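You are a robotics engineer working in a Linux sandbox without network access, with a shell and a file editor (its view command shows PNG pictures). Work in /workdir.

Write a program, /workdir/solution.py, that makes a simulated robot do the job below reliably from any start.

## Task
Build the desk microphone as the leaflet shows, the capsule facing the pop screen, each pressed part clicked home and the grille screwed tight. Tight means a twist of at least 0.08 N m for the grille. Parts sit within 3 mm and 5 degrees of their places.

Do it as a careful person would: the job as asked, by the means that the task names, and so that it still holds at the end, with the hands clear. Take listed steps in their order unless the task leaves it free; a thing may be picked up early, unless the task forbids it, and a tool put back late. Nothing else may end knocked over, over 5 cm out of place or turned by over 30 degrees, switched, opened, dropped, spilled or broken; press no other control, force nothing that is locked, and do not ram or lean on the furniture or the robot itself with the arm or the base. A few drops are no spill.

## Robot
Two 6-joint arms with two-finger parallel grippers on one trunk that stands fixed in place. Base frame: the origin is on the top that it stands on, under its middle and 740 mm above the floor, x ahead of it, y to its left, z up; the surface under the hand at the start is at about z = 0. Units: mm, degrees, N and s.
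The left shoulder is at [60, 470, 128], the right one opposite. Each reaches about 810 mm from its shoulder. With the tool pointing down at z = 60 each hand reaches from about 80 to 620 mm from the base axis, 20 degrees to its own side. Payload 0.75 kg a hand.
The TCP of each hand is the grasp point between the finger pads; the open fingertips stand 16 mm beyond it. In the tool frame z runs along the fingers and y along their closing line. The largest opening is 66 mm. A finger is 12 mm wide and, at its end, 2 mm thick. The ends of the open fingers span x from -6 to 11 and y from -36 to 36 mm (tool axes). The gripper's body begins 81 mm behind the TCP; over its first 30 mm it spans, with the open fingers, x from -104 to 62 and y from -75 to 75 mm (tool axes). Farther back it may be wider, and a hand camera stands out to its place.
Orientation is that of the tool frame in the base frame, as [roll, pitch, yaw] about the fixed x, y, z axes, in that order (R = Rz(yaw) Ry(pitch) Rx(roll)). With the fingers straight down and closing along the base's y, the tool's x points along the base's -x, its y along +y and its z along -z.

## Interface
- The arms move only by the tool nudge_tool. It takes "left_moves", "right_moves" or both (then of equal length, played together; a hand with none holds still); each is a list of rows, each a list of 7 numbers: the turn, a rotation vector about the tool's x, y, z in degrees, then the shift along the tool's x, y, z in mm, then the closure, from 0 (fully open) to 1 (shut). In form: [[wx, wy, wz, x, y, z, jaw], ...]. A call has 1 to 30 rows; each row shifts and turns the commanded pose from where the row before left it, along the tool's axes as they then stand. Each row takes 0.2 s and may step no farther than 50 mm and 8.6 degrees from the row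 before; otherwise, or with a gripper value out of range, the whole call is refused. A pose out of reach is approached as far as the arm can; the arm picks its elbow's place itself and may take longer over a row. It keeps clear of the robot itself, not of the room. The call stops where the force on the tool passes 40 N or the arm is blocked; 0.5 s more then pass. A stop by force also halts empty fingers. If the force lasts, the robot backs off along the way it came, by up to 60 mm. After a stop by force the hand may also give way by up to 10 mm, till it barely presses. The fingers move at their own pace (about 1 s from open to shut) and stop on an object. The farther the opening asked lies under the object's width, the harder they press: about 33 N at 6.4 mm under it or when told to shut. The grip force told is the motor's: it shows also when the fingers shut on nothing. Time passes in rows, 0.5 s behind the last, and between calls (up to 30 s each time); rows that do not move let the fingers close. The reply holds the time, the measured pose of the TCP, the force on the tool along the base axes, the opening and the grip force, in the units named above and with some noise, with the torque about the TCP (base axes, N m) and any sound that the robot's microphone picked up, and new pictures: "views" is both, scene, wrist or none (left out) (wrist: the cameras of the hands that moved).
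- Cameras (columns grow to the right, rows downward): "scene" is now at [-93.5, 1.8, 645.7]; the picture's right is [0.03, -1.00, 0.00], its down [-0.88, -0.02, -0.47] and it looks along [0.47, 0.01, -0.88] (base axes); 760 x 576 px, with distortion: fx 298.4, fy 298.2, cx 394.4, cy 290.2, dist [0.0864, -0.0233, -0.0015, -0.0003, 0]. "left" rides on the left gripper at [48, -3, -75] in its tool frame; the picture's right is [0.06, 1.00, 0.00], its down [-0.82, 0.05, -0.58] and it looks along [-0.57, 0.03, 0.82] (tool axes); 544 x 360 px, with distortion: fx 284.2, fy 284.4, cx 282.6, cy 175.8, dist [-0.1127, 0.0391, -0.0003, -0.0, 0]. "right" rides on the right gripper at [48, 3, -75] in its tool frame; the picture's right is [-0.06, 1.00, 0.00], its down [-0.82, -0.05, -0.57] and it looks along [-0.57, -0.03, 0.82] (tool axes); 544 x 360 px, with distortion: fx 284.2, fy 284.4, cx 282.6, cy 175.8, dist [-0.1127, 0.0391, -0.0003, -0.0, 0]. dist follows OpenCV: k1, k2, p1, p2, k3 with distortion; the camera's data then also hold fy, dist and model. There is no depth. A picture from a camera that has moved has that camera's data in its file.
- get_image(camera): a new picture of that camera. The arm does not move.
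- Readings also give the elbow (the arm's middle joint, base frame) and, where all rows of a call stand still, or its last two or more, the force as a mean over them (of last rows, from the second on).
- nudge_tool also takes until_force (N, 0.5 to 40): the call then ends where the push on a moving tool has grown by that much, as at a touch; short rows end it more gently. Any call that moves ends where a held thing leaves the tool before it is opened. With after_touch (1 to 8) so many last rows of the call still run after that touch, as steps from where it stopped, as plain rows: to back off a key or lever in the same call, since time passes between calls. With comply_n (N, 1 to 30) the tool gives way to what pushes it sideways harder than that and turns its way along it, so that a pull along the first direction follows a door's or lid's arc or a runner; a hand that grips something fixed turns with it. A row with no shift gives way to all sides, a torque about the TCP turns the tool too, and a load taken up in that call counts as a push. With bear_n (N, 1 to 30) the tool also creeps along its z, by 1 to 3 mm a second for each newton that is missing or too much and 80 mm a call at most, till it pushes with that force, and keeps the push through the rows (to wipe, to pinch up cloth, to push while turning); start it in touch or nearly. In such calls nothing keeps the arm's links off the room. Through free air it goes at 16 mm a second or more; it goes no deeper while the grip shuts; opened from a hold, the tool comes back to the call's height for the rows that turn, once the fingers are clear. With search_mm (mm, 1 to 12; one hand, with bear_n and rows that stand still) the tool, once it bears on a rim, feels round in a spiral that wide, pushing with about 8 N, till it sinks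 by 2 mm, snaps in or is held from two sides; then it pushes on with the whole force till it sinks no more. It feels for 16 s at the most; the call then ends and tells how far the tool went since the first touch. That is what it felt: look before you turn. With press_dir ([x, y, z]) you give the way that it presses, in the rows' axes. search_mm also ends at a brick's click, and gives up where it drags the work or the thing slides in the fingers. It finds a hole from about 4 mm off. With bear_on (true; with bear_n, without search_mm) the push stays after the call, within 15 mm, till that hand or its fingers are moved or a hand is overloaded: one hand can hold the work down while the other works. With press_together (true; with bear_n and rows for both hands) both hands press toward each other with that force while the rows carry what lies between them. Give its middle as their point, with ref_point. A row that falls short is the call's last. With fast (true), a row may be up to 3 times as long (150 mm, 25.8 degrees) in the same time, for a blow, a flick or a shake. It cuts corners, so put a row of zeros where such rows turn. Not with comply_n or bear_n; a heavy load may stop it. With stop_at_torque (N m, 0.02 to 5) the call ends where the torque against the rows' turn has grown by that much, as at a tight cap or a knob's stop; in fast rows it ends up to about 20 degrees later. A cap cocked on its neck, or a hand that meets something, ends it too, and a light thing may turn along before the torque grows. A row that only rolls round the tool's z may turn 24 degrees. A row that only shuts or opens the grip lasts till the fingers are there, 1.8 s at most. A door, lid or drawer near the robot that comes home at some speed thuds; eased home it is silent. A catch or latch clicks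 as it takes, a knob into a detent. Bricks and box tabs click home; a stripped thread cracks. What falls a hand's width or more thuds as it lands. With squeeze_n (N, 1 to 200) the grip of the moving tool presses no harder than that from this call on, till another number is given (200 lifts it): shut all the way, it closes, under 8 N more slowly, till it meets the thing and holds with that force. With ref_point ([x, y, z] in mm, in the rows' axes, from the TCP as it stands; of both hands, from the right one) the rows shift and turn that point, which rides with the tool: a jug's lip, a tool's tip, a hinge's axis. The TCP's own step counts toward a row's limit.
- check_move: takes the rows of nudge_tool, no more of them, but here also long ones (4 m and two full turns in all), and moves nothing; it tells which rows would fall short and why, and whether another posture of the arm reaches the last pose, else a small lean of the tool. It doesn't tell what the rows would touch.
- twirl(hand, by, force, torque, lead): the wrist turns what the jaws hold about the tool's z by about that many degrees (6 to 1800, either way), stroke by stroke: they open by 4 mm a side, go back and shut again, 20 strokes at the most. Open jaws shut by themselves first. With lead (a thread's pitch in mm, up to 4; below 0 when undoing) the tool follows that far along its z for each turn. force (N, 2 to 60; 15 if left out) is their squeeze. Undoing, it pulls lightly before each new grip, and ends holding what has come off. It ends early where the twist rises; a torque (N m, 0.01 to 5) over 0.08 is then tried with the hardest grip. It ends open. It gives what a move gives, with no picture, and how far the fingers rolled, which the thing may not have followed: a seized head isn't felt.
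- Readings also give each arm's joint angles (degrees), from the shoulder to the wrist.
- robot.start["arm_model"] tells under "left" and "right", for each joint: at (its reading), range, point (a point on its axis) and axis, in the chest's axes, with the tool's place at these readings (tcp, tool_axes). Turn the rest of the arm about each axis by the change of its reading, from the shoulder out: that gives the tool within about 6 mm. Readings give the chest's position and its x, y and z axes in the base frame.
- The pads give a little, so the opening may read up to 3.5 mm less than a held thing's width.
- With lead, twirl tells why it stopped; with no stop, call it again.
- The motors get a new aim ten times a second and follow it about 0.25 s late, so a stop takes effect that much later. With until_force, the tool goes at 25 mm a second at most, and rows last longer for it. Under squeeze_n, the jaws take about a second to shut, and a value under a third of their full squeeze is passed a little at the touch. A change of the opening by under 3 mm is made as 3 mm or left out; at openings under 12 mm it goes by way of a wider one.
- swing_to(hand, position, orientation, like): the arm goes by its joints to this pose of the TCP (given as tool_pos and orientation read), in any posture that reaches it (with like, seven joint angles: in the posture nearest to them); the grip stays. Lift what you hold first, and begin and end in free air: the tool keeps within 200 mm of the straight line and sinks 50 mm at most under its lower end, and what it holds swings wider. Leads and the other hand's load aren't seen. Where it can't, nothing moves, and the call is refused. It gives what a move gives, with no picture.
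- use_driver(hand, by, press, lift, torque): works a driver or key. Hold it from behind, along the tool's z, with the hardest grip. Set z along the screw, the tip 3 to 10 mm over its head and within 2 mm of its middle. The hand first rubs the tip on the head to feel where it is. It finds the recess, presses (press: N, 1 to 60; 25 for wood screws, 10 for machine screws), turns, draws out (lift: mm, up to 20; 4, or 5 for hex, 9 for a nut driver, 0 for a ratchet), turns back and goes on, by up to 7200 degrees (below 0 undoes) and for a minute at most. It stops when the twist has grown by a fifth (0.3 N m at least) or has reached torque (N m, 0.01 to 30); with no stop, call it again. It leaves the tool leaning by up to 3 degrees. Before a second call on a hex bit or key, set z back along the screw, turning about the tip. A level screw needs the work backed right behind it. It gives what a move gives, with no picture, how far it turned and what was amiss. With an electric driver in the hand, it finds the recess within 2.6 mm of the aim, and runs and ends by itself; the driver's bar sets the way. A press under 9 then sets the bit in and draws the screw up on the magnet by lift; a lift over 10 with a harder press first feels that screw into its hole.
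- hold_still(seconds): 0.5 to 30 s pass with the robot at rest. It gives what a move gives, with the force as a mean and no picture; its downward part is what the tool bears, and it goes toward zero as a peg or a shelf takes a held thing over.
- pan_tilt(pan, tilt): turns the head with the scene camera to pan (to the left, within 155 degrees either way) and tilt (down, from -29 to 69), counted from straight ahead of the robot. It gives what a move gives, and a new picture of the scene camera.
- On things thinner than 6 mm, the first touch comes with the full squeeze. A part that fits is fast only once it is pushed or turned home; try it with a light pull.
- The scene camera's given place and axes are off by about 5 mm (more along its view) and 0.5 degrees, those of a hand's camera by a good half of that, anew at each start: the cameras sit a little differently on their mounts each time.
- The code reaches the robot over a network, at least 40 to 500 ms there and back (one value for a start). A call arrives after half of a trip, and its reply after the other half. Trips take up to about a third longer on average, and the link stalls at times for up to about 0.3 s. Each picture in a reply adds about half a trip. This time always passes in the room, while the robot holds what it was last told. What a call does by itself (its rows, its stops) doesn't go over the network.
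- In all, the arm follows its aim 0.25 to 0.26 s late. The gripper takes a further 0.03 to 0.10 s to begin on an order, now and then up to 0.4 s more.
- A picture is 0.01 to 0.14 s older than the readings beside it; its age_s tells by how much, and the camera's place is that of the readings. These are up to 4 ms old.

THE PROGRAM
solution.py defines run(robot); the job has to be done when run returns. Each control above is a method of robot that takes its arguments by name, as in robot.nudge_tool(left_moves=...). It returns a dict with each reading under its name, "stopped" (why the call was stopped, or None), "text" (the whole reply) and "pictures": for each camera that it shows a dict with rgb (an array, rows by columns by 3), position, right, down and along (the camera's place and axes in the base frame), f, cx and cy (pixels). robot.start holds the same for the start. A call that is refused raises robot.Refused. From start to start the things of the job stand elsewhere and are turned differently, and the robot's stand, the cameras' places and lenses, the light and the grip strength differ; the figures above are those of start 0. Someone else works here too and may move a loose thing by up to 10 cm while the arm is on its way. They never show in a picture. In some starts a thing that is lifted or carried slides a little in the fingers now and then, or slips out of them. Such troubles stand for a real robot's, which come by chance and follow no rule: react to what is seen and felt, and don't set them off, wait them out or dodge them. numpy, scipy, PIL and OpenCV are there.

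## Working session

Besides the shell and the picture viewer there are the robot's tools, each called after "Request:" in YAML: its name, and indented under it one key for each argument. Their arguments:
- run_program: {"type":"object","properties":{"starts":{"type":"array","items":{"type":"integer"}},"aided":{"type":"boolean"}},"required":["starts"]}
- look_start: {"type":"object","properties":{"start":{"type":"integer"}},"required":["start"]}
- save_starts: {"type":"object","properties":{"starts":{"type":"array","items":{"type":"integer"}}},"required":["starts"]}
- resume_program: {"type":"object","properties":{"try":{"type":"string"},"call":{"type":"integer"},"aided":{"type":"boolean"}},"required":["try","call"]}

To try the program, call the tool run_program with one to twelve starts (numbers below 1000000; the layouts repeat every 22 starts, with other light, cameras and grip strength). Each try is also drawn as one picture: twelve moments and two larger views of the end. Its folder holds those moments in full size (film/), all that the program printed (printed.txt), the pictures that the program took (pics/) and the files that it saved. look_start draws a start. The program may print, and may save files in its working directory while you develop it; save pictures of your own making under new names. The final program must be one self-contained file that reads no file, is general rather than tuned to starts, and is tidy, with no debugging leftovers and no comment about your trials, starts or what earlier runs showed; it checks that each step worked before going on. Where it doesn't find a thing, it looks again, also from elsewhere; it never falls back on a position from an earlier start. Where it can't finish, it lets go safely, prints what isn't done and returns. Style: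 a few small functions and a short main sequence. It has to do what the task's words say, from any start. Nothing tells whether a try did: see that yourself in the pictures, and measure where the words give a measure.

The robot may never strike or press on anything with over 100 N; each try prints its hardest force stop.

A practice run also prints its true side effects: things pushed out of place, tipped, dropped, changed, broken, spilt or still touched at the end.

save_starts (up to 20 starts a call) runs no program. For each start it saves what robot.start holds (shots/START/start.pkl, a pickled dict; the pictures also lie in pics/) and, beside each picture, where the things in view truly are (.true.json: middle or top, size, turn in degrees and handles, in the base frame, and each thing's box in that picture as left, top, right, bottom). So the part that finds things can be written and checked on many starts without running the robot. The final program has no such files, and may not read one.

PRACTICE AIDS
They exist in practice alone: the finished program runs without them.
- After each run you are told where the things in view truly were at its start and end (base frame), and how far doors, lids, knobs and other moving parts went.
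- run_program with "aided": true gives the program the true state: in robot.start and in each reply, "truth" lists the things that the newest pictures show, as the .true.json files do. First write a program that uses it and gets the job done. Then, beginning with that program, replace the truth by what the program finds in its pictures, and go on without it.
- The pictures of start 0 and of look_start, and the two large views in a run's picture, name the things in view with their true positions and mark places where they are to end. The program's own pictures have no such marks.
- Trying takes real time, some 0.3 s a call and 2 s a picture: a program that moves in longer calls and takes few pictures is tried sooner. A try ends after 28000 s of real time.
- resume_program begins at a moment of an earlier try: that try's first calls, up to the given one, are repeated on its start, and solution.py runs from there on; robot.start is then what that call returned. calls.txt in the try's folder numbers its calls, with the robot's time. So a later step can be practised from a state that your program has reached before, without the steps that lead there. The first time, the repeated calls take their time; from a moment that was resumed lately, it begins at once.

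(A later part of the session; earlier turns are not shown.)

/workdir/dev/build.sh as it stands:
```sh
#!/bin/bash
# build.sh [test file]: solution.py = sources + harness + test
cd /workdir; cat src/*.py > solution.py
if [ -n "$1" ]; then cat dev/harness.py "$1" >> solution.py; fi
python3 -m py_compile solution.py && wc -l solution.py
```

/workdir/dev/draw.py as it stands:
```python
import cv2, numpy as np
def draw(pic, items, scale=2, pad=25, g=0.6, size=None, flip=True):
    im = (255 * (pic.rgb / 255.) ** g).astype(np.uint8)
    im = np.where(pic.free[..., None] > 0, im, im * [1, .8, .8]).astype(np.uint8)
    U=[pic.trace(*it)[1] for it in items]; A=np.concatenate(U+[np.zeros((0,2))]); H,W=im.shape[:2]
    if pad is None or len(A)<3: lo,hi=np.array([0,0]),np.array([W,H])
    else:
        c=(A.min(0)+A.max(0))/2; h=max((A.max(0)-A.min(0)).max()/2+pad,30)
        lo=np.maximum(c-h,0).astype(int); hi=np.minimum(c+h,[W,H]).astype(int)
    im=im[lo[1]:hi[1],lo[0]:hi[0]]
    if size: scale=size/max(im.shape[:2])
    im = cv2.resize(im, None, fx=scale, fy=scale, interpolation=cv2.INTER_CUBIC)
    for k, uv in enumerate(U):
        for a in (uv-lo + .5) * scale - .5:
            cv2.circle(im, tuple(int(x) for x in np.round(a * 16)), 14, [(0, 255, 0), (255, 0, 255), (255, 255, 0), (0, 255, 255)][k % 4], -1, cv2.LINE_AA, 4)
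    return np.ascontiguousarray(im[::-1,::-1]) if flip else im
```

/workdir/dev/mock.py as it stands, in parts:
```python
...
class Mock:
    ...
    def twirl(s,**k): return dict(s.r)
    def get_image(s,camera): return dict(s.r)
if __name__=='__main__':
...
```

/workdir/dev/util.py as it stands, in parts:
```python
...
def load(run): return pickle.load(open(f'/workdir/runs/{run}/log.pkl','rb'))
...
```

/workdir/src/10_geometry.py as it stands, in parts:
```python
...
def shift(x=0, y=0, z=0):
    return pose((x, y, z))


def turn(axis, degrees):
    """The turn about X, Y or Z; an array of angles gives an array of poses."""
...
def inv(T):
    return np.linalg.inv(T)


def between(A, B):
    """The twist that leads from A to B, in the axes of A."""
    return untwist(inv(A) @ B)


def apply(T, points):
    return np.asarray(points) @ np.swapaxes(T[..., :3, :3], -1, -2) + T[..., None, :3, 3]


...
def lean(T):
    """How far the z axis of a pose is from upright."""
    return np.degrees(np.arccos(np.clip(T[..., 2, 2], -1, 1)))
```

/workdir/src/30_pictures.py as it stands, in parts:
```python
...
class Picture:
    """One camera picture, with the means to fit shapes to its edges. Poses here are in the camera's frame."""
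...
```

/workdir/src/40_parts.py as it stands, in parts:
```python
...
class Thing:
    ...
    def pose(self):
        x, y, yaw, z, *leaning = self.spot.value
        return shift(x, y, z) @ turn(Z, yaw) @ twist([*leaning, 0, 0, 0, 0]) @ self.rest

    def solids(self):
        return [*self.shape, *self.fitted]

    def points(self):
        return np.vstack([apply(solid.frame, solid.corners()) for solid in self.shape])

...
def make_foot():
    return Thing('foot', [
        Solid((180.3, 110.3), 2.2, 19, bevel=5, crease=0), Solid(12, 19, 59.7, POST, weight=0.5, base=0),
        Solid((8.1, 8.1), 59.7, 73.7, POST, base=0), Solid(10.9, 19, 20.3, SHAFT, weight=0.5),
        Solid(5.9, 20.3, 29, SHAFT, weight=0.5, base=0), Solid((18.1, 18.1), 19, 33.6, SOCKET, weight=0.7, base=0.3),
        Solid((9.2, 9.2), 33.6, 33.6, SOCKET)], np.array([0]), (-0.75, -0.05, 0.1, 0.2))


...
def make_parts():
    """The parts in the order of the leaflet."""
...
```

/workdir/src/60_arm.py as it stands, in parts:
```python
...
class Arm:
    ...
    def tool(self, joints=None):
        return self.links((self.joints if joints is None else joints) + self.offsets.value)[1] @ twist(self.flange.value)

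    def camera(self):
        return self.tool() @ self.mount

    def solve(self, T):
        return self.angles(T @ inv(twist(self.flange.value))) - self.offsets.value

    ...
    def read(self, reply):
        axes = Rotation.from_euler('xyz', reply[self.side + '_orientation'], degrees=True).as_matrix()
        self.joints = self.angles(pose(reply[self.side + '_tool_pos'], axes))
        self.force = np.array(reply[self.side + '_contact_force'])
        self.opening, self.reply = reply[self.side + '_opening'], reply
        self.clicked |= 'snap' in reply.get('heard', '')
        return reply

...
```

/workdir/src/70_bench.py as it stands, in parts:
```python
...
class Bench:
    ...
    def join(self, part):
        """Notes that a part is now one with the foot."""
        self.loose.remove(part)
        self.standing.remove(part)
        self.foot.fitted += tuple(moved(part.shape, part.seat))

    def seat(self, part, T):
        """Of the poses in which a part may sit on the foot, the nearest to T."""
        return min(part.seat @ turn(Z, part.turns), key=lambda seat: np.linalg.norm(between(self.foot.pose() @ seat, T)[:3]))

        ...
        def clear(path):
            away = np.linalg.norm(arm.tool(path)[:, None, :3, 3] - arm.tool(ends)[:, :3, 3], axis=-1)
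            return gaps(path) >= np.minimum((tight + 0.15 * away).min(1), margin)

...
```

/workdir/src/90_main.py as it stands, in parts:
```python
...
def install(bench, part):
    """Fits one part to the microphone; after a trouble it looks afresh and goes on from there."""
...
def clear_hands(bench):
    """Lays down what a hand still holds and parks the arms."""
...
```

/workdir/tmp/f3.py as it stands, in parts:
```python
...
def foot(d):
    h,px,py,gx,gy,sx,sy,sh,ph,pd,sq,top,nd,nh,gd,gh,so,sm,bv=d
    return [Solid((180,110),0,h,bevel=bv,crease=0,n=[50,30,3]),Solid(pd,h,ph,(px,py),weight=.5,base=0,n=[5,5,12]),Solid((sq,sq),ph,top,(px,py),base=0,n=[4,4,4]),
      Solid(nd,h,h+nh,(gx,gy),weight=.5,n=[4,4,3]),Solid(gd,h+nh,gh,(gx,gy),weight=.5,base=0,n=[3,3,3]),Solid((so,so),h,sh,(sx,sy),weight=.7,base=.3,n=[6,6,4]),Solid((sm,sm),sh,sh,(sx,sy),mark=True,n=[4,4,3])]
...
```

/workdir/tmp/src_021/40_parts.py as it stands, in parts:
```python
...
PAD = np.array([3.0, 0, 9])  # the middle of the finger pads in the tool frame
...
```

```bash
cd /workdir; cp dev/harness.py tmp/harness_old.py; cat > dev/harness.py <<'EOF'


# ================================================================ development harness
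import pickle, os, sys, time, traceback, glob
sys.path.insert(0, '/workdir/dev')
from draw import draw
np.set_printoptions(precision=2, suppress=True, linewidth=220)
TRUE = {'foot': 'microphone foot', 'rack': 'parts rack', 'leaflet': 'microphone leaflet'}
class Rec:
    def __init__(s, robot):
        s._r = robot; s.start = robot.start; s.Refused = robot.Refused; s.n = 0; s.t = robot.start['time']; s.truth = {}; s.note(robot.start); s.log = []; s.last=robot.start
    def note(s, r):
        for t in r.get('truth') or []: s.truth[t['name']] = t
    def __getattr__(s, n):
        if n.startswith('__'): raise AttributeError(n)
        f = getattr(s._r, n)
        def g(**k):
            try: r = f(**k)
            except s.Refused as e: say('REFUSED', n, e); s.n += 1; raise
            s.n += 1; s.t = r.get('time', s.t); s.note(r); s.last=r
            s.log.append((n, k, {a: b for a, b in r.items() if a != 'pictures'}))
            if r.get('heard'): say('   SOUND', r['heard'])
            if n == 'twirl': say('   twirl', r['stopped'], r.get('fingers rolled'))
            elif r.get('stopped'): say('   STOPPED', r['stopped'])
            return r
        return g
REC = None; FITS = []; SEARCHES = []
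LOGF = None
def say(*a):
    global LOGF
    LOGF = LOGF or open('dev.txt', 'w')
    _print(f'[{REC.n} {REC.t:.0f}]' if REC else '', *a, file=LOGF, flush=True)
_print = print
def print(*a): say('PRINT', *a); _print(f'[{REC.n}]', *a)
def picdata(p): return dict(png=cv2.imencode('.png', p.rgb)[1], free=np.packbits(p.free), lens=p.lens, dist=p.distortion, camera=p.camera.copy())
def coverdata(cover): return [(c.round,c.half,c.frame,c.bore,c.mark) for c in cover]
_fit = Picture.fit
def fit(self, shape, prior, covariance, cover=(), tries=40):
    t = time.process_time(); out = _fit(self, shape, prior, covariance, cover, tries)
    if tries != 40: return out
    fr = sys._getframe(1); th = fr.f_locals.get('thing') or fr.f_locals['arm'].load; name = getattr(th, 'name', '?')
    say(f'  fit{len(FITS)} {fr.f_code.co_name} {name} q={out[0]:.2f} d', between(prior, out[1]), 'prior', np.sqrt(np.diag(covariance)).round(1), f'{time.process_time()-t:.1f}s')
    im = draw(self, [(shape, out[1], cover)], size=400, pad=20)
    cv2.putText(im, f'{len(FITS)} {name} {out[0]:.2f}', (4, 16), 0, .55, (255, 255, 0), 1, cv2.LINE_AA)
    os.makedirs('fits', exist_ok=True); cv2.imwrite(f'fits/{len(FITS):03d}.jpg', im[..., ::-1])
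    FITS.append(dict(picdata(self), name=name, fn=fr.f_code.co_name, prior=prior, cov=covariance, out=out, cover=coverdata(cover), n=REC.n))
    return out
Picture.fit = fit
def truth_of(thing): return REC.truth.get(TRUE.get(thing.name, thing.name))
def miss(thing, T=None):
    t = truth_of(thing)
    if t is None: return '?'
    p = apply(thing.pose() if T is None else T, thing.points()); d = (p.min(0) + p.max(0)) / 2 - t['centre']
    return f'{np.linalg.norm(d[:2]):.0f}' + ('!!' if np.linalg.norm(d[:2]) > 20 and thing.name != 'leaflet' else '')
def wrap(main):
    def run(robot):
        global REC
        REC = Rec(robot)
        try: main(REC)
        except Exception: say(traceback.format_exc()); _print(traceback.format_exc()[-900:])
        pickle.dump(FITS, open('fits.pkl', 'wb')); pickle.dump(REC.log, open('calls.pkl', 'wb'))
        _print('calls', REC.n, 'time', REC.t, 'cpu', round(time.process_time()))
    return run
Rec.__getstate__ = lambda s: {}
def traced(owner, name, after=None, before=None):
    f = owner[name] if isinstance(owner, dict) else getattr(owner, name)
    def g(*a, **k):
        if before: before(*a, **k)
        r = f(*a, **k)
        if after: after(r, *a, **k)
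        return r
    if isinstance(owner, dict): owner[name] = g
    else: setattr(owner, name, g)
G = globals(); AIM = [None]
def _cmd(r, arm, commands, **k):
    extra = [l for l in arm.reply['text'].split('\n') if not re.match(r'(left_|right_|time|chest|head|left joints|right joints|truth)', l) and l.strip()]
    if AIM[0] is not None:
        T, p = AIM[0]; say('     ', sys._getframe(2).f_code.co_name, 'off', apply(arm.tool(), [p])[0] - apply(T, [p])[0], 'rot', between(T, arm.tool())[:3].round(1), 'F', arm.force, 'op', arm.opening, *extra)
    elif extra and 'views' not in k: say('     ', *extra)
traced(Arm, 'command', _cmd)
def _aim(arm, T, p=PAD, *a, **k): AIM[0] = (T, p)
def _noaim(*a, **k): AIM[0] = None
traced(Arm, 'settle', _noaim, _aim)
traced(Arm, 'press', _noaim, lambda arm, p, depth, *a, **k: (_aim(arm, shift(z=-depth) @ arm.tool(), p), say('    press', round(depth, 1))))
traced(Arm, 'follow', None, _noaim)
traced(Arm, 'grip', lambda r, arm, o, **k: say('    grip', round(o, 1), '->', arm.opening, arm.reply[arm.side + '_grasp_force']))
def show(w): return f'{w.cost:.1f} {w.arm.side} w{w.grasp.width} tip {w.tip} tilt {lean(w.start @ turn(X, 180)):.0f} {lean(w.goal @ turn(X, 180)):.0f} {w.arm.solve(w.start).round()} {w.arm.solve(w.goal).round()} to {w.goal[:3, 3].round()}'
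traced(G, 'plan', lambda w, b, p, **k: say('  plan', show(w)))
for _n in ('pick', 'set_down', 'fit_on', 'push_home', 'screw_down', 'inspect', 'locate'):
    traced(G, _n, None, lambda b, p, *a, _n=_n: say(' ' + _n.upper(), p.name))
traced(G, 'sweep', None, lambda b, ps: [p for p in ps if p not in b.standing] and say(' SWEEP', [p.name for p in ps if p not in b.standing]))
def _best(r, s):
    if r[0] > 0.1: say(f'    search {s.thing.name} {r[0]:.2f} at', r[1][:3, 3].round(), f'lean {lean(r[1]):.0f} miss', miss(s.thing, r[1]))
    else: say(f'    search {s.thing.name} {r[0]:.2f}')
traced(Search, 'best', _best)
traced(G, 'still_there', lambda r, b, p, t: r or t not in b.standing or say(f'    doubt {t.name} {t.score:.2f} miss', miss(t)))
HEAD = []
def _head(p, b, pan, tilt):
    say('   head', pan, tilt); HEAD.append((p, REC.n))
traced(G, 'head_picture', _head, lambda *a: _noaim())
def _survey(r, b):
    say('  survey', ' '.join(f'{t.name.split()[-1]}:' + (f'{t.score:.2f}/{miss(t)}' if t in b.standing else 'NONE') for t in b.loose))
    p, n = HEAD[0]; HEAD.clear(); os.makedirs('heads', exist_ok=True)
    cv2.imwrite(f'heads/{n:04d}.jpg', draw(p, [(t.solids(), inv(p.camera) @ t.pose()) for t in b.standing], scale=2, pad=None, flip=False)[..., ::-1])
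traced(G, 'survey', _survey)
def _seated(r, b, p):
    if p in b.standing and sys._getframe(2).f_code.co_name == 'advance' and np.linalg.norm((p.pose() - b.foot.pose() @ p.seat)[:3, 3]) < 40:
        say('   seated', r, 'home', p.home, between(b.foot.pose() @ b.seat(p, p.pose()), p.pose()))
traced(Bench, 'seated', _seated)
traced(Bench, 'join', lambda r, b, p: say('  JOINED', p.name, truth_of(p) and {k: v for k, v in truth_of(p).items() if k in ('centre', 'yaw', 'size')}))
class Pk(pickle.Pickler):
    def persistent_id(s, o):
        if o is REC: return 'REC'
        if isinstance(o, type) and G.get(o.__name__) is o and o.__name__ != 'Rotation': return o.__name__
class Up(pickle.Unpickler):
    def persistent_load(s, n): return G[n]
def checkpoint(bench, part):
    for arm in bench.arms: arm.reply = {a: b for a, b in arm.reply.items() if a != 'pictures'}
    k = bench.parts.index(part)
    with open(f'ck{k}.pkl', 'wb') as f: Pk(f).dump((bench, k, REC.n, REC.t))
    say(f'==== {k} {part.name}')
traced(G, 'install', None, checkpoint)
def restore(robot):
    """the newest checkpoint whose arms stand as the robot does now"""
    for path in sorted(glob.glob('/workdir/runs/*/ck*.pkl'), key=os.path.getmtime)[::-1][:900]:
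        try: bench, k, n, t = Up(open(path, 'rb')).load()
        except Exception: continue
        if all(np.abs(np.array(a.reply[a.side + '_tool_pos']) - robot.start[a.side + '_tool_pos']).max() < 4 for a in bench.arms) and abs(t - robot.start['time']) < 4:
            robot.n = n; say('restored', path)
            for old, new in zip([bench.foot, *bench.parts], [make_foot(), *make_parts()]):
                if old in bench.parts[k:]:
                    for key, v in new.__dict__.items():
                        if key not in ('spot', 'rest', 'home', 'fitted', 'laid', 'astray', 'not_at', 'score'): setattr(old, key, v)
            return bench, k
    raise Exception('no checkpoint')
_run = run
def main(robot):
    if robot.start['time'] == 0: return _run(robot)
    bench, k = restore(robot)
    try:
        for part in bench.parts[k:k + UPTO]: install(bench, part)
    except Trouble as t: print('Stopped', t)
    clear_hands(bench)
UPTO = 11
run = wrap(main)
EOF
echo "" > dev/t5.py
cat >> dev/mock.py <<'EOF'
EOF
python3 - <<'EOF'
import re
s=open('/workdir/dev/mock.py').read()
s=s.replace("    def get_image(","    def pan_tilt(s,**k): return dict(s.r)\n    def get_image(")
open('/workdir/dev/mock.py','w').write(s)
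EOF
dev/build.sh dev/t5.py; time timeout 400 python3 dev/mock.py 0 | tail -30; grep -v "  fit\|search" tmp/mock/dev.txt | head -60
```

```text
1738 solution.py
[55] Stopped: the left hand does not see the foot. Not fitted: gain knob, stem tube, rubber damper, bottom cup, circuit board, brass band, body sleeve, capsule deck, capsule, grille, pop screen
calls 55 time 98.00000000000003 cpu 24
[5 5]    head 0 69
[5 5]   survey foot:0.58/2 leaflet:0.53/25 rack:0.52/3 screen:0.57/2 sleeve:0.78/4 deck:0.65/5 band:0.71/7 board:0.38/2 damper:0.75/4 capsule:0.63/5 knob:0.71/4 grille:0.47/30!! cup:0.33/1 tube:0.39/5
[11 15]    head 0 69
[11 15]   survey foot:0.58/2 leaflet:0.52/25 rack:0.52/3 screen:0.61/2 sleeve:0.78/4 deck:0.65/5 band:0.71/7 board:0.38/2 damper:0.75/4 capsule:0.63/5 knob:0.72/4 grille:0.47/30!! cup:0.33/1 tube:0.40/5
[17 25]    head 0 69
[17 25]   survey foot:0.58/2 leaflet:0.52/25 rack:0.52/3 screen:0.61/2 sleeve:0.78/4 deck:0.65/5 band:0.71/7 board:0.38/2 damper:0.75/4 capsule:0.63/5 knob:0.72/4 grille:0.47/30!! cup:0.33/1 tube:0.40/5
[23 39]    head 0 69
[23 39]   survey foot:0.58/2 leaflet:0.52/25 rack:0.52/3 screen:0.61/2 sleeve:0.78/4 deck:0.65/5 band:0.71/7 board:0.38/2 damper:0.75/4 capsule:0.63/5 knob:0.72/4 grille:0.47/30!! cup:0.33/1 tube:0.40/5
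[29 49]    head 0 69
[29 49]   survey foot:0.58/2 leaflet:0.52/25 rack:0.52/3 screen:0.61/2 sleeve:0.78/4 deck:0.65/5 band:0.71/7 board:0.38/2 damper:0.75/4 capsule:0.63/5 knob:0.72/4 grille:0.47/30!! cup:0.33/1 tube:0.40/5
[35 57]    head 0 69
[35 57]   survey foot:0.58/2 leaflet:0.52/25 rack:0.52/3 screen:0.61/2 sleeve:0.78/4 deck:0.65/5 band:0.71/7 board:0.38/2 damper:0.75/4 capsule:0.63/5 knob:0.72/4 grille:0.47/30!! cup:0.33/1 tube:0.40/5
[43 75]    head 0 69
[43 75]   survey foot:0.58/2 leaflet:0.52/25 rack:0.52/3 screen:0.61/2 sleeve:0.78/4 deck:0.65/5 band:0.71/7 board:0.38/2 damper:0.75/4 capsule:0.63/5 knob:0.72/4 grille:0.47/30!! cup:0.33/1 tube:0.40/5
[49 86]    head 0 69
[49 86]   survey foot:0.58/2 leaflet:0.52/25 rack:0.52/3 screen:0.61/2 sleeve:0.78/4 deck:0.65/5 band:0.71/7 board:0.38/2 damper:0.75/4 capsule:0.63/5 knob:0.72/4 grille:0.47/30!! cup:0.33/1 tube:0.40/5
[55 98]    head 0 69
[55 98]   survey foot:0.58/2 leaflet:0.52/25 rack:0.52/3 screen:0.61/2 sleeve:0.78/4 deck:0.65/5 band:0.71/7 board:0.38/2 damper:0.75/4 capsule:0.63/5 knob:0.72/4 grille:0.47/30!! cup:0.33/1 tube:0.40/5
[55 98] PRINT Stopped: the left hand does not see the foot. Not fitted: gain knob, stem tube, rubber damper, bottom cup, circuit board, brass band, body sleeve, capsule deck, capsule, grille, pop screen
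real	0m22.496s
user	0m23.978s
sys	0m0.404s
```

Request:
run_program:
  starts: [0,4,7,10]
  aided: true

```text
start 0: the program ran to its end; ended at 1093 s after 598 calls; force stops 0; side effects: none; picture: runs/022_start0/film.png
truly, at the start (base frame, mm): microphone foot middle [213.0, 25.0, 37.0], turned 124.0 degrees; stem tube middle [50.0, 201.0, 15.0], turned 50.0 degrees; rubber damper middle [171.0, 181.0, 6.0], turned -154.0 degrees; brass band middle [111.0, 306.0, 5.0], turned 46.0 degrees; body sleeve middle [353.0, 255.0, 32.0], turned 2.0 degrees; gain knob middle [26.0, -187.0, 9.0], turned 173.0 degrees; bottom cup middle [251.0, 260.0, 13.0], turned 110.0 degrees; circuit board middle [310.0, -151.0, 37.0], turned -97.0 degrees; capsule deck middle [174.0, -265.0, 12.0], turned 108.0 degrees; capsule middle [77.0, -132.0, 6.0], turned -169.0 degrees; grille middle [380.0, -359.0, 25.0], turned 118.0 degrees; pop screen middle [297.0, -255.0, 109.0], turned -97.0 degrees; parts rack middle [304.0, -206.0, 10.0], turned -97.0 degrees; microphone leaflet middle [483.0, -55.0, 133.0], turned -83.0 degrees
truly, at the end (base frame, mm): microphone foot middle [207.0, 26.0, 37.0], turned 120.0 degrees; stem tube middle [189.0, 56.0, 33.0], turned 58.0 degrees; rubber damper middle [190.0, 57.0, 53.0], turned -168.0 degrees; brass band middle [190.0, 56.0, 73.0], turned 9.0 degrees; body sleeve middle [190.0, 56.0, 110.0], turned -45.0 degrees; gain knob middle [241.0, 31.0, 29.0], turned 142.0 degrees; bottom cup middle [189.0, 56.0, 73.0], turned 120.0 degrees; capsule deck middle [189.0, 56.0, 147.0], turned 118.0 degrees; grille middle [189.0, 56.0, 184.0], turned -13.0 degrees; pop screen middle [236.0, -26.0, 122.0],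 turned 119.0 degrees; parts rack middle [304.0, -206.0, 10.0], turned -97.0 degrees
[559] Trying again: the foot is not where it was.
calls 598 time 1093.2 cpu 160

start 4: the program ran to its end; ended at 446 s after 343 calls; force stops 0; side effects: none; picture: runs/022_start4/film.png
truly, at the start (base frame, mm): microphone foot middle [106.0, 122.0, 37.0], turned -1.0 degrees; stem tube middle [221.0, 268.0, 15.0], turned -178.0 degrees; rubber damper middle [304.0, 300.0, 6.0], turned 95.0 degrees; brass band middle [25.0, 248.0, 5.0], turned 110.0 degrees; body sleeve middle [289.0, 134.0, 32.0], turned 129.0 degrees; gain knob middle [-10.0, -103.0, 9.0], turned 162.0 degrees; bottom cup middle [312.0, 53.0, 13.0], turned -164.0 degrees; circuit board middle [210.0, -264.0, 37.0], turned -104.0 degrees; capsule deck middle [63.0, -89.0, 12.0], turned 71.0 degrees; capsule middle [37.0, -266.0, 6.0], turned 54.0 degrees; grille middle [248.0, -173.0, 25.0], turned 105.0 degrees; pop screen middle [185.0, -366.0, 109.0], turned -104.0 degrees; parts rack middle [197.0, -317.0, 10.0], turned -104.0 degrees; microphone leaflet middle [481.0, 64.0, 133.0], turned -91.0 degrees
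truly, at the end (base frame, mm): microphone foot middle [106.0, 122.0, 37.0], turned -1.0 degrees; brass band middle [25.0, 248.0, 5.0], turned 110.0 degrees; body sleeve middle [289.0, 134.0, 32.0], turned 129.0 degrees; gain knob middle [94.0, 90.0, 29.0], turned -162.0 degrees; bottom cup middle [141.0, 121.0, 73.0], turned 179.0 degrees; circuit board middle [210.0, -264.0, 37.0], turned -104.0 degrees; capsule deck middle [63.0, -89.0, 12.0], turned 71.0 degrees; capsule middle [37.0, -266.0, 6.0], turned 54.0 degrees; grille middle [248.0, -173.0, 25.0], turned 105.0 degrees; pop screen middle [185.0, -366.0, 109.0], turned -104.0 degrees; parts rack middle [197.0, -317.0, 10.0], turned -104.0 degrees
[58] Trying again: no hand can take the gain knob further.
[285] Trying again: the circuit board is not where it seemed to be.
[292] Trying again: the circuit board is not where it seemed to be.
[299] Trying again: the circuit board is not where it seemed to be.
[306] Trying again: the circuit board is not where it seemed to be.
[313] Trying again: the circuit board is not where it seemed to be.
[320] Trying again: the circuit board is not where it seemed to be.
[327] Trying again: the circuit board is not where it seemed to be.
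[334] Trying again: the circuit board is not where it seemed to be.
[341] Trying again: the circuit board is not where it seemed to be.
[341] Stopped: the circuit board could not be fitted. Not fitted: circuit board, brass band, body sleeve, capsule deck, capsule, grille, pop screen
calls 343 time 445.8 cpu 71

start 7: the program ran to its end; ended at 8 s after 4 calls; force stops 0; side effects: none; picture: runs/022_start7/film.png
truly, at the start (base frame, mm): microphone foot middle [154.0, -7.0, 37.0], turned 77.0 degrees; stem tube middle [178.0, 152.0, 15.0], turned -5.0 degrees; rubber damper middle [336.0, 63.0, 6.0], turned -43.0 degrees; brass band middle [175.0, 291.0, 5.0], turned -104.0 degrees; body sleeve middle [300.0, 216.0, 32.0], turned -3.0 degrees; gain knob middle [262.0, 26.0, 9.0], turned 156.0 degrees; bottom cup middle [27.0, 165.0, 13.0], turned -30.0 degrees; circuit board middle [261.0, -187.0, 37.0], turned -91.0 degrees; capsule deck middle [163.0, -162.0, 12.0], turned 51.0 degrees; capsule middle [78.0, -305.0, 6.0], turned -169.0 degrees; grille middle [-24.0, -106.0, 25.0], turned 66.0 degrees; pop screen middle [258.0, -292.0, 109.0], turned -91.0 degrees; microphone leaflet middle [495.0, 11.0, 133.0], turned -88.0 degrees; parts rack middle [259.0, -242.0, 10.0], turned -91.0 degrees
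truly, at the end (base frame, mm): microphone foot middle [154.0, -7.0, 37.0], turned 77.0 degrees; stem tube middle [178.0, 152.0, 15.0], turned -5.0 degrees; rubber damper middle [336.0, 63.0, 6.0], turned -43.0 degrees; brass band middle [175.0, 291.0, 5.0], turned -104.0 degrees; body sleeve middle [300.0, 216.0, 32.0], turned -3.0 degrees; gain knob middle [262.0, 26.0, 9.0], turned 156.0 degrees; bottom cup middle [27.0, 165.0, 13.0], turned -30.0 degrees; circuit board middle [261.0, -187.0, 37.0], turned -91.0 degrees; capsule deck middle [163.0, -162.0, 12.0], turned 51.0 degrees; capsule middle [78.0, -305.0, 6.0], turned -169.0 degrees; grille middle [-24.0, -106.0, 25.0], turned 66.0 degrees; pop screen middle [258.0, -292.0, 109.0], turned -91.0 degrees; parts rack middle [259.0, -242.0, 10.0], turned -91.0 degrees
[2] Stopped: the right arm does not reach far enough. Not fitted: gain knob, stem tube, rubber damper, bottom cup, circuit board, brass band, body sleeve, capsule deck, capsule, grille, pop screen
calls 4 time 8.4 cpu 1

start 10: the program ran to its end; ended at 1442 s after 718 calls; force stops 0; side effects: none; picture: runs/022_start10/film.png
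truly, at the start (base frame, mm): microphone foot middle [203.0, 110.0, 37.0], turned -93.0 degrees; stem tube middle [68.0, -125.0, 15.0], turned -117.0 degrees; rubber damper middle [48.0, 216.0, 6.0], turned -127.0 degrees; brass band middle [87.0, 319.0, 5.0], turned -10.0 degrees; body sleeve middle [313.0, 206.0, 32.0], turned -115.0 degrees; gain knob middle [38.0, 70.0, 9.0], turned 116.0 degrees; bottom cup middle [176.0, 322.0, 13.0], turned 114.0 degrees; circuit board middle [142.0, -113.0, 37.0], turned -83.0 degrees; capsule deck middle [298.0, -69.0, 12.0], turned -17.0 degrees; capsule middle [250.0, -160.0, 6.0], turned -52.0 degrees; grille middle [44.0, -244.0, 25.0], turned 88.0 degrees; pop screen middle [156.0, -217.0, 109.0], turned -83.0 degrees; microphone leaflet middle [471.0, 93.0, 133.0], turned -91.0 degrees; parts rack middle [150.0, -168.0, 10.0], turned -83.0 degrees
truly, at the end (base frame, mm): microphone foot middle [204.0, 110.0, 37.0], turned -94.0 degrees; stem tube middle [201.0, 75.0, 33.0], turned 42.0 degrees; brass band middle [202.0, 75.0, 73.0], turned 20.0 degrees; body sleeve middle [202.0, 75.0, 110.0], turned -147.0 degrees; gain knob middle [173.0, 124.0, 29.0], turned 138.0 degrees; bottom cup middle [201.0, 75.0, 73.0], turned 86.0 degrees; capsule deck middle [201.0, 75.0, 147.0], turned 85.0 degrees; grille middle [201.0, 75.0, 184.0], turned 1.0 degrees; pop screen middle [208.0, 170.0, 122.0], turned -94.0 degrees
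[142] Trying again: the stem tube slipped out of the fingers.
[543] Trying again: the capsule slipped out of the fingers.
calls 718 time 1442.3 cpu 200
```

View /workdir/runs/022_start0/film.png

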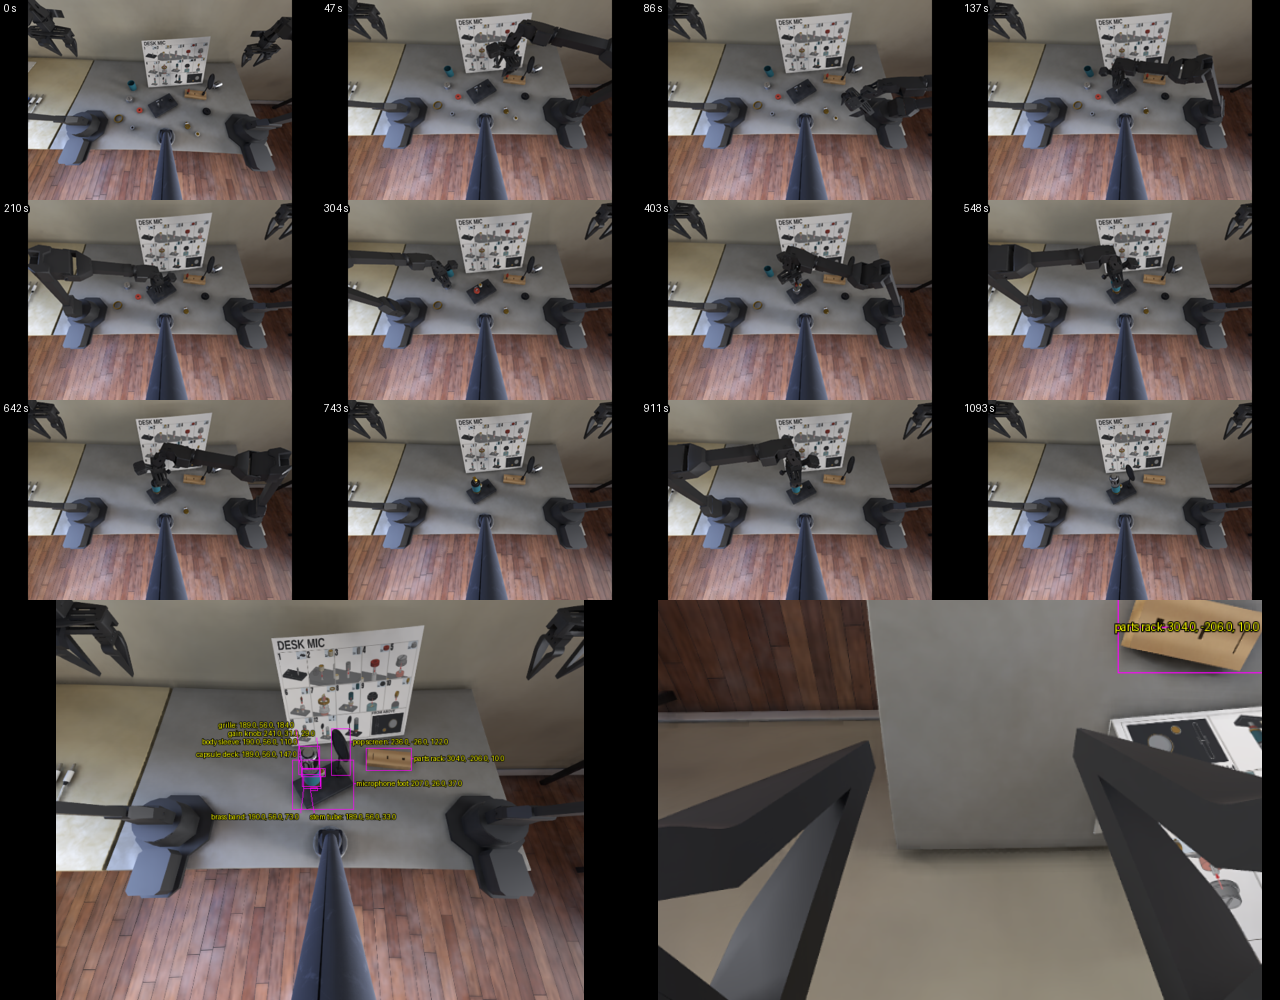

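```bash
cd /workdir; cat > dev/presses.py <<'EOF'
import sys,re,glob
for d in sorted(glob.glob(f'/workdir/runs/{sys.argv[1]}*')):
    print(d); out=[]
    for l in open(d+'/dev.txt'):
        m=re.search(r'\[(\d+) (\d+)\] ==== \d+ (.*)',l)
        if m: print(' '.join(out)); out=[m[3].split()[-1].ljust(7), f'@{m[1]}']
        m=re.search(r'press off \[(.*?)\].*F \[(.*?)\]',l)
        if m:
            o=[float(x) for x in m[1].split()]; F=[float(x) for x in m[2].split()]
            if F[2]>6 or 'snap' in l: out.append(f'{o[2]:.1f}/{F[2]:.0f}'+('*' if 'snap' in l else ''))
        m=re.search(r'    press (\S+)$',l)
        if m: out.append('|')
        m=re.search(r'grip 0 -> (\S+)',l)
        if m: out.append('op'+m[1])
        m=re.search(r'  (SET_DOWN|PUSH_HOME|SWEEP)',l)
        if m: out.append(m[1])
        m=re.search(r'twirl (.*) (\S+)$',l)
        if m: out.append(f'tw({m[1][-12:]}:{m[2]})')
        if 'PRINT' in l: out.append('<'+l.strip().split('PRINT ')[1].replace('Trying again: ','')[:60]+'>')
        if 'STOPPED' in l or 'REFUSED' in l: out.append('<'+l.strip()[:90]+'>')
    print(' '.join(out))
EOF
python3 dev/presses.py 022
```

```text
/workdir/runs/022_start0

knob    @28 op21.8 | 8.6/7 8.5/9 8.1/15 1.3/8 1.2/17 0.2/19*
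tube    @75 op20.5 | 0.5/10 0.1/12 0.1/14
damper  @129 op36.1 | -0.4/15 -0.7/16 -1.3/15
cup     @176 op42.1 | 1.7/15 1.6/18 1.6/18 1.2/18*
board   @226 op10.8 | 1.5/7 1.3/15 1.2/18 1.0/16 0.9/22 0.1/27*
band    @283 op51.7 | 0.4/14 0.3/16 0.3/16
sleeve  @331 op48.8 | 1.1/7 1.0/10 0.8/14 0.6/18
deck    @373 op48.4 | 1.5/8 1.4/10 1.4/12 1.3/16 1.2/18 1.1/21 -0.0/18*
capsule @424 op30.2 | 1.6/8 1.6/14 1.5/15 1.4/19 0.5/21*
grille  @475 op48.6 | 3.0/10 3.0/14 tw(None:720.0) tw(ue asked for:371.0) tw(ue asked for:13.0) tw(ue asked for:0.0)
screen  @538 op12.9 <the foot is not where it was.> | 1.2/12 0.9/12 0.1/14*
/workdir/runs/022_start10

knob    @28 op21.8 | 10.9/8 10.8/10 10.7/11 9.9/12 9.8/14 | 10.8/10 10.8/13 10.8/17 | 10.6/13 10.4/15 10.3/15 | 10.9/7 10.9/15 10.6/16 | 9.9/14 9.7/17 2.7/6 2.6/14 1.6/19*
tube    @121 op20.8 <[142 264]    STOPPED stopped in row 8 (right hand): the held thing left the tool; the comm> <the stem tube slipped out of the fingers.> op20.5 | 41.7/9 41.5/10 0.5/12 0.4/16
damper  @213 op36.3 | -0.6/11 -0.6/15 -0.7/17
cup     @266 op42.2 | 1.9/7 1.9/12 1.7/15 1.8/18 0.7/18*
board   @315 op10.9 | 1.3/6 1.3/8 1.2/11 1.0/13 1.0/12 0.9/14 -0.4/20*
band    @367 op51.8 | 0.4/6 0.2/15 0.3/18
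sleeve  @414 op49.2 | 0.8/9 0.6/14 0.6/17
deck    @458 op48.5 | 5.8/7 | 1.4/8 1.4/10 1.1/16 0.9/15 -0.1/18*
capsule @525 op30.4 <[543 978]    STOPPED stopped in row 4 (right hand): the held thing left the tool; the comm> <the capsule slipped out of the fingers.> op30.0 | 6.3/8 1.9/10 2.0/10 2.0/11 1.7/14 0.7/19*
grille  @591 op48.5 | 3.3/12 3.3/14 tw(None:720.0) tw(ue asked for:356.0) tw(ue asked for:0.0)
screen  @667 op5.3 | 0.3/6 0.2/10 -0.0/14 -0.9/21*
/workdir/runs/022_start4

knob    @28 <no hand can take the gain knob further.> op21.9 | 7.8/10 7.8/10 1.2/7 0.9/10 0.3/11 0.2/13 -0.4/21*
tube    @130 op20.5 | 1.1/12 1.0/16 0.8/17 0.7/18
damper  @185 op35.1 | -0.7/6 -0.8/9 -1.4/18
cup     @231 op42.1 | 1.5/6 1.4/12 1.4/19 1.2/21 0.2/19*
board   @278 <the circuit board is not where it seemed to be.> <the circuit board is not where it seemed to be.> <the circuit board is not where it seemed to be.> <the circuit board is not where it seemed to be.> <the circuit board is not where it seemed to be.> <the circuit board is not where it seemed to be.> <the circuit board is not where it seemed to be.> <the circuit board is not where it seemed to be.> <the circuit board is not where it seemed to be.> <Stopped: the circuit board could not be fitted. Not fitted: >
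/workdir/runs/022_start7
<Stopped: the right arm does not reach far enough. Not fitted>
```

```bash
cd /workdir; grep -v "settle off\|press off" runs/022_start4/dev.txt | cut -c1-260 | sed -n 1,75p; echo ...; grep -v "settle off\|press off" runs/022_start4/dev.txt | cut -c1-260 | grep -A32 "==== 4"
```

```text
[5 8]    head 0 69
[5 8]     search foot 0.60 at [103. 126.   0.] lean 0 miss 5
[5 8]     search leaflet 0.48 at [480.  72.   0.] lean 0 miss 31
[5 8]     search rack 0.55 at [ 194. -305.    0.] lean 0 miss 12
[5 8]     search pop screen 0.72 at [ 181. -353.    6.] lean 0 miss 13
[5 8]     search body sleeve 0.76 at [284. 139.   0.] lean 0 miss 7
[5 8]     search capsule deck 0.72 at [ 63. -82.  -0.] lean 0 miss 7
[5 8]     search brass band 0.72 at [ 24. 249.  -0.] lean 0 miss 2
[5 8]     search circuit board 0.44 at [ 209. -252.    6.] lean 0 miss 12
[5 8]     search rubber damper 0.77 at [297. 303.   0.] lean 0 miss 8
[5 8]     search capsule 0.66 at [  25. -273.    6.] lean 90 miss 11
[5 8]     search gain knob 0.76 at [ -8. -97.  -0.] lean 0 miss 7
[5 8]     search grille 0.40 at [ 216. -164.   25.] lean 90 miss 9
[5 8]     search bottom cup 0.47 at [304.  59.  -0.] lean 0 miss 10
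[5 8]     search stem tube 0.53 at [215. 269.  -0.] lean 0 miss 6
[5 8]     search circuit board 0.44 at [ 209. -252.    6.] lean 0 miss 12
[5 8]     search grille 0.39 at [ 216. -164.   25.] lean 90 miss 9
[5 8]     search bottom cup 0.47 at [304.  59.  -0.] lean 0 miss 10
[5 8]     search grille 0.39 at [ 216. -164.   25.] lean 90 miss 9
[5 8]   survey foot:0.60/5 leaflet:0.48/31 rack:0.55/12 screen:0.72/13 sleeve:0.76/7 deck:0.72/7 band:0.72/2 board:0.44/12 damper:0.77/8 capsule:0.66/11 knob:0.76/7 grille:0.39/9 cup:0.47/10 tube:0.53/6
[8 24]   fit0 look foot q=0.63 d [ 1.57  0.19 -2.14  4.63  7.84 -4.78] prior [ 4.9  4.4  5.9 31.8 33.  24.5] 0.7s
[11 30]   fit1 look foot q=0.56 d [0.38 0.29 0.07 2.45 1.55 1.38] prior [1.2 0.9 0.5 3.3 3.5 3.5] 0.4s
[14 37]   fit2 look foot q=0.60 d [ 0.07 -0.09 -0.04  0.43 -0.12  0.29] prior [0.6 0.5 0.3 1.6 1.5 1.1] 0.3s
[19 47]   fit3 look foot q=0.70 d [ 1.53 -2.03  0.23  5.53 14.9   1.7 ] prior [ 5.   4.2  4.6 35.1 32.4 29.4] 0.7s
[22 51]   fit4 look foot q=0.61 d [ 0.13 -0.12  0.09 -0.62 -0.35  1.23] prior [0.5 0.4 0.4 1.6 1.5 1.7] 0.3s
[25 55]   fit5 look foot q=0.58 d [ 0.01  0.06 -0.04 -0.67  0.82  0.31] prior [0.4 0.3 0.3 1.2 1.3 0.9] 0.3s
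[28 62]    head 0 69
[28 62]     search leaflet 0.48 at [486.  69.   0.] lean 0 miss 24
[28 62]     search rack 0.56 at [ 200. -308.    0.] lean 0 miss 9
[28 62]     search pop screen 0.73 at [ 187. -356.    6.] lean 0 miss 10
[28 62]     search body sleeve 0.76 at [289. 136.   0.] lean 0 miss 2
[28 62]     search capsule deck 0.72 at [ 68. -85.  -0.] lean 0 miss 6
[28 62]     search brass band 0.70 at [ 30. 248.  -0.] lean 0 miss 5
[28 62]     search circuit board 0.43 at [ 214. -255.    6.] lean 0 miss 10
[28 62]     search rubber damper 0.76 at [301. 299.   0.] lean 0 miss 3
[28 62]     search capsule 0.67 at [  31. -275.    6.] lean 90 miss 12
[28 62]     search gain knob 0.77 at [  -4. -100.   -0.] lean 0 miss 7
[28 62]     search grille 0.38 at [ 222. -168.   25.] lean 90 miss 7
[28 62]     search bottom cup 0.48 at [310.  56.  -0.] lean 0 miss 4
[28 62]     search stem tube 0.52 at [220. 266.  -0.] lean 0 miss 2
[28 62]     search circuit board 0.43 at [ 214. -255.    6.] lean 0 miss 10
[28 62]     search grille 0.38 at [ 222. -168.   25.] lean 90 miss 7
[28 62]     search bottom cup 0.48 at [310.  56.  -0.] lean 0 miss 4
[28 62]     search grille 0.38 at [ 222. -168.   25.] lean 90 miss 7
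[28 62]   survey foot:0.59/2 leaflet:0.48/24 rack:0.56/9 screen:0.73/10 sleeve:0.76/2 deck:0.72/6 band:0.70/5 board:0.43/10 damper:0.76/3 capsule:0.67/12 knob:0.77/7 grille:0.38/7 cup:0.48/4 tube:0.52/2
[28 62] ==== 0 gain knob
[28 62]  LOCATE gain knob
[29 74]    head 0 69
[29 74]   survey foot:0.58/2 leaflet:0.48/24 rack:0.55/9 screen:0.73/10 sleeve:0.76/2 deck:0.72/6 band:0.70/5 board:0.43/10 damper:0.76/3 capsule:0.67/12 knob:0.76/7 grille:0.36/7 cup:0.48/4 tube:0.52/2
[29 74]  INSPECT gain knob
[33 81]     search gain knob 0.66 at [ -13. -100.   -0.] lean 0 miss 4
[33 81]   fit6 look gain knob q=0.76 d [-0.01  0.   -0.    0.01 -0.02  0.03] prior [0.3 0.2 0.5 3.7 3.4 1. ] 0.2s
[58 81] PRINT Trying again: no hand can take the gain knob further.
[58 81]  LOCATE gain knob
[61 92]    head 0 69
[61 92]   survey foot:0.59/2 leaflet:0.48/24 rack:0.55/9 screen:0.73/10 sleeve:0.76/2 deck:0.72/6 band:0.70/5 board:0.43/10 damper:0.76/3 capsule:0.67/12 knob:0.76/4 grille:0.37/7 cup:0.47/4 tube:0.53/2
[61 92]  INSPECT gain knob
[65 99]     search gain knob 0.63 at [ -12. -100.   -0.] lean 0 miss 4
[65 99]   fit7 look gain knob q=0.74 d [-0.01 -0.   -0.   -0.02  0.02 -0.02] prior [0.3 0.2 0.5 3.4 3.3 0.8] 0.2s
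[80 99]   plan 2.6 right w23 tip None tilt 30 30 [117.  11. 126. -48.  37. 101.] [88. 29. 90.  0. 28. -3.] to [95. 89. 42.]
[80 99]  PICK gain knob
[83 106]   fit8 look gain knob q=0.67 d [ 0.17 -0.02  0.04 -0.64  0.6   0.39] prior [0.4 0.4 0.5 1.  1.1 0.9] 0.2s
[93 125]     grip 0 -> 21.9 27.6
[94 126]   fit9 check_hold gain knob q=0.53 d [-0.05  0.04  0.01  0.03 -0.08  0.32] prior [1.  1.4 2.2 0.7 0.9 0.8] 0.2s
[94 126]   fit10 check_hold gain knob q=0.62 d [-0.48  0.25  0.03 -0.34 -0.65  0.74] prior [4.4 2.8 1.8 1.6 2.8 3. ] 0.2s
[94 126]   fit11 check_hold gain knob q=0.63 d [-0.54  0.22  0.1  -0.4  -0.77  0.84] prior [17.4 10.6  5.4  4.6  7.8  8. ] 0.2s
[95 128]  FIT_ON gain knob
[98 135]   fit12 check_hold gain knob q=0.50 d [ 0.03 -0.02  0.   -0.05 -0.11 -0.2 ] prior [0.6 0.4 0.3 0.3 0.5 0.5] 0.2s
[98 135]   fit13 check_hold gain knob q=0.50 d [-1.99  1.23 -0.05 -0.45 -0.71  0.22] prior [4.4 2.8 1.8 1.6 2.7 3. ] 0.2s
[98 135]   fit14 check_hold gain knob q=0.51 d [-2.08  1.44 -0.2  -0.5  -0.73  0.2 ] prior [17.4 10.6  5.4  4.5  7.7  8. ] 0.2s
[98 135]   fit15 look foot q=0.60 d [ 0.01  0.05  0.02 -0.35 -0.15  0.02] prior [0.3 0.3 0.2 0.9 0.8 0.9] 0.3s
[101 139]   fit16 check_hold gain knob q=0.57 d [-0.02  0.01  0.   -0.   -0.01 -0.04] prior [0.6 0.4 0.3 0.3 0.5 0.5] 0.1s
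[101 139]   fit17 check_hold gain knob q=0.57 d [-0.01  0.1  -0.06  0.02  0.07 -0.1 ] prior [4.4 2.8 1.8 1.6 2.7 3. ] 0.2s
[101 139]   fit18 check_hold gain knob q=0.57 d [-0.01  0.14 -0.09  0.01  0.07 -0.1 ] prior [17.4 10.6  5.4  4.6  7.7  8. ] 0.2s
[101 139]   fit19 look foot q=0.64 d [-0.04  0.02  0.01 -0.21 -0.01  0.04] prior [0.2 0.2 0.2 0.5 0.5 0.6] 0.2s
...
[278 365] ==== 4 circuit board
[278 365]  LOCATE circuit board
[281 371]    head 0 69
[281 371]   survey foot:0.43/2 leaflet:0.48/24 rack:0.57/9 screen:0.73/10 sleeve:0.77/2 deck:0.69/6 band:0.70/5 board:0.44/10 capsule:0.66/12 grille:0.36/7
[281 371]  INSPECT circuit board
[285 375]     search circuit board 0.15 at [ 214. -255.    6.] lean 0 miss 10
[285 375] PRINT Trying again: the circuit board is not where it seemed to be.
[285 375]  LOCATE circuit board
[288 379]    head 0 69
[288 379]     search circuit board 0.44 at [ 214. -255.    6.] lean 0 miss 10
[288 379]     search circuit board 0.44 at [ 214. -255.    6.] lean 0 miss 10
[288 379]   survey foot:0.43/2 leaflet:0.48/24 rack:0.56/9 screen:0.73/10 sleeve:0.77/2 deck:0.70/6 band:0.70/5 board:0.44/10 capsule:0.66/12 grille:0.37/7
[288 379]  INSPECT circuit board
[292 384]     search circuit board 0.16 at [ 214. -255.    6.] lean 0 miss 10
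[292 384] PRINT Trying again: the circuit board is not where it seemed to be.
[292 384]  LOCATE circuit board
[295 388]    head 0 69
[295 388]     search circuit board 0.44 at [ 214. -255.    6.] lean 0 miss 10
[295 388]     search circuit board 0.44 at [ 214. -255.    6.] lean 0 miss 10
[295 388]   survey foot:0.43/2 leaflet:0.48/24 rack:0.56/9 screen:0.73/10 sleeve:0.77/2 deck:0.70/6 band:0.70/5 board:0.44/10 capsule:0.66/12 grille:0.36/7
[295 388]  INSPECT circuit board
[299 392]     search circuit board 0.10
[299 392] PRINT Trying again: the circuit board is not where it seemed to be.
[299 392]  LOCATE circuit board
[302 396]    head 0 69
[302 396]     search circuit board 0.44 at [ 214. -255.    6.] lean 0 miss 10
[302 396]     search circuit board 0.44 at [ 214. -255.    6.] lean 0 miss 10
[302 396]   survey foot:0.43/2 leaflet:0.48/24 rack:0.56/9 screen:0.73/10 sleeve:0.77/2 deck:0.70/6 band:0.70/5 board:0.44/10 capsule:0.66/12 grille:0.36/7
[302 396]  INSPECT circuit board
[306 400]     search circuit board 0.10 at [ 214. -255.    6.] lean 0 miss 10
[306 400] PRINT Trying again: the circuit board is not where it seemed to be.
[306 400]  LOCATE circuit board
[309 404]    head 0 69
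```

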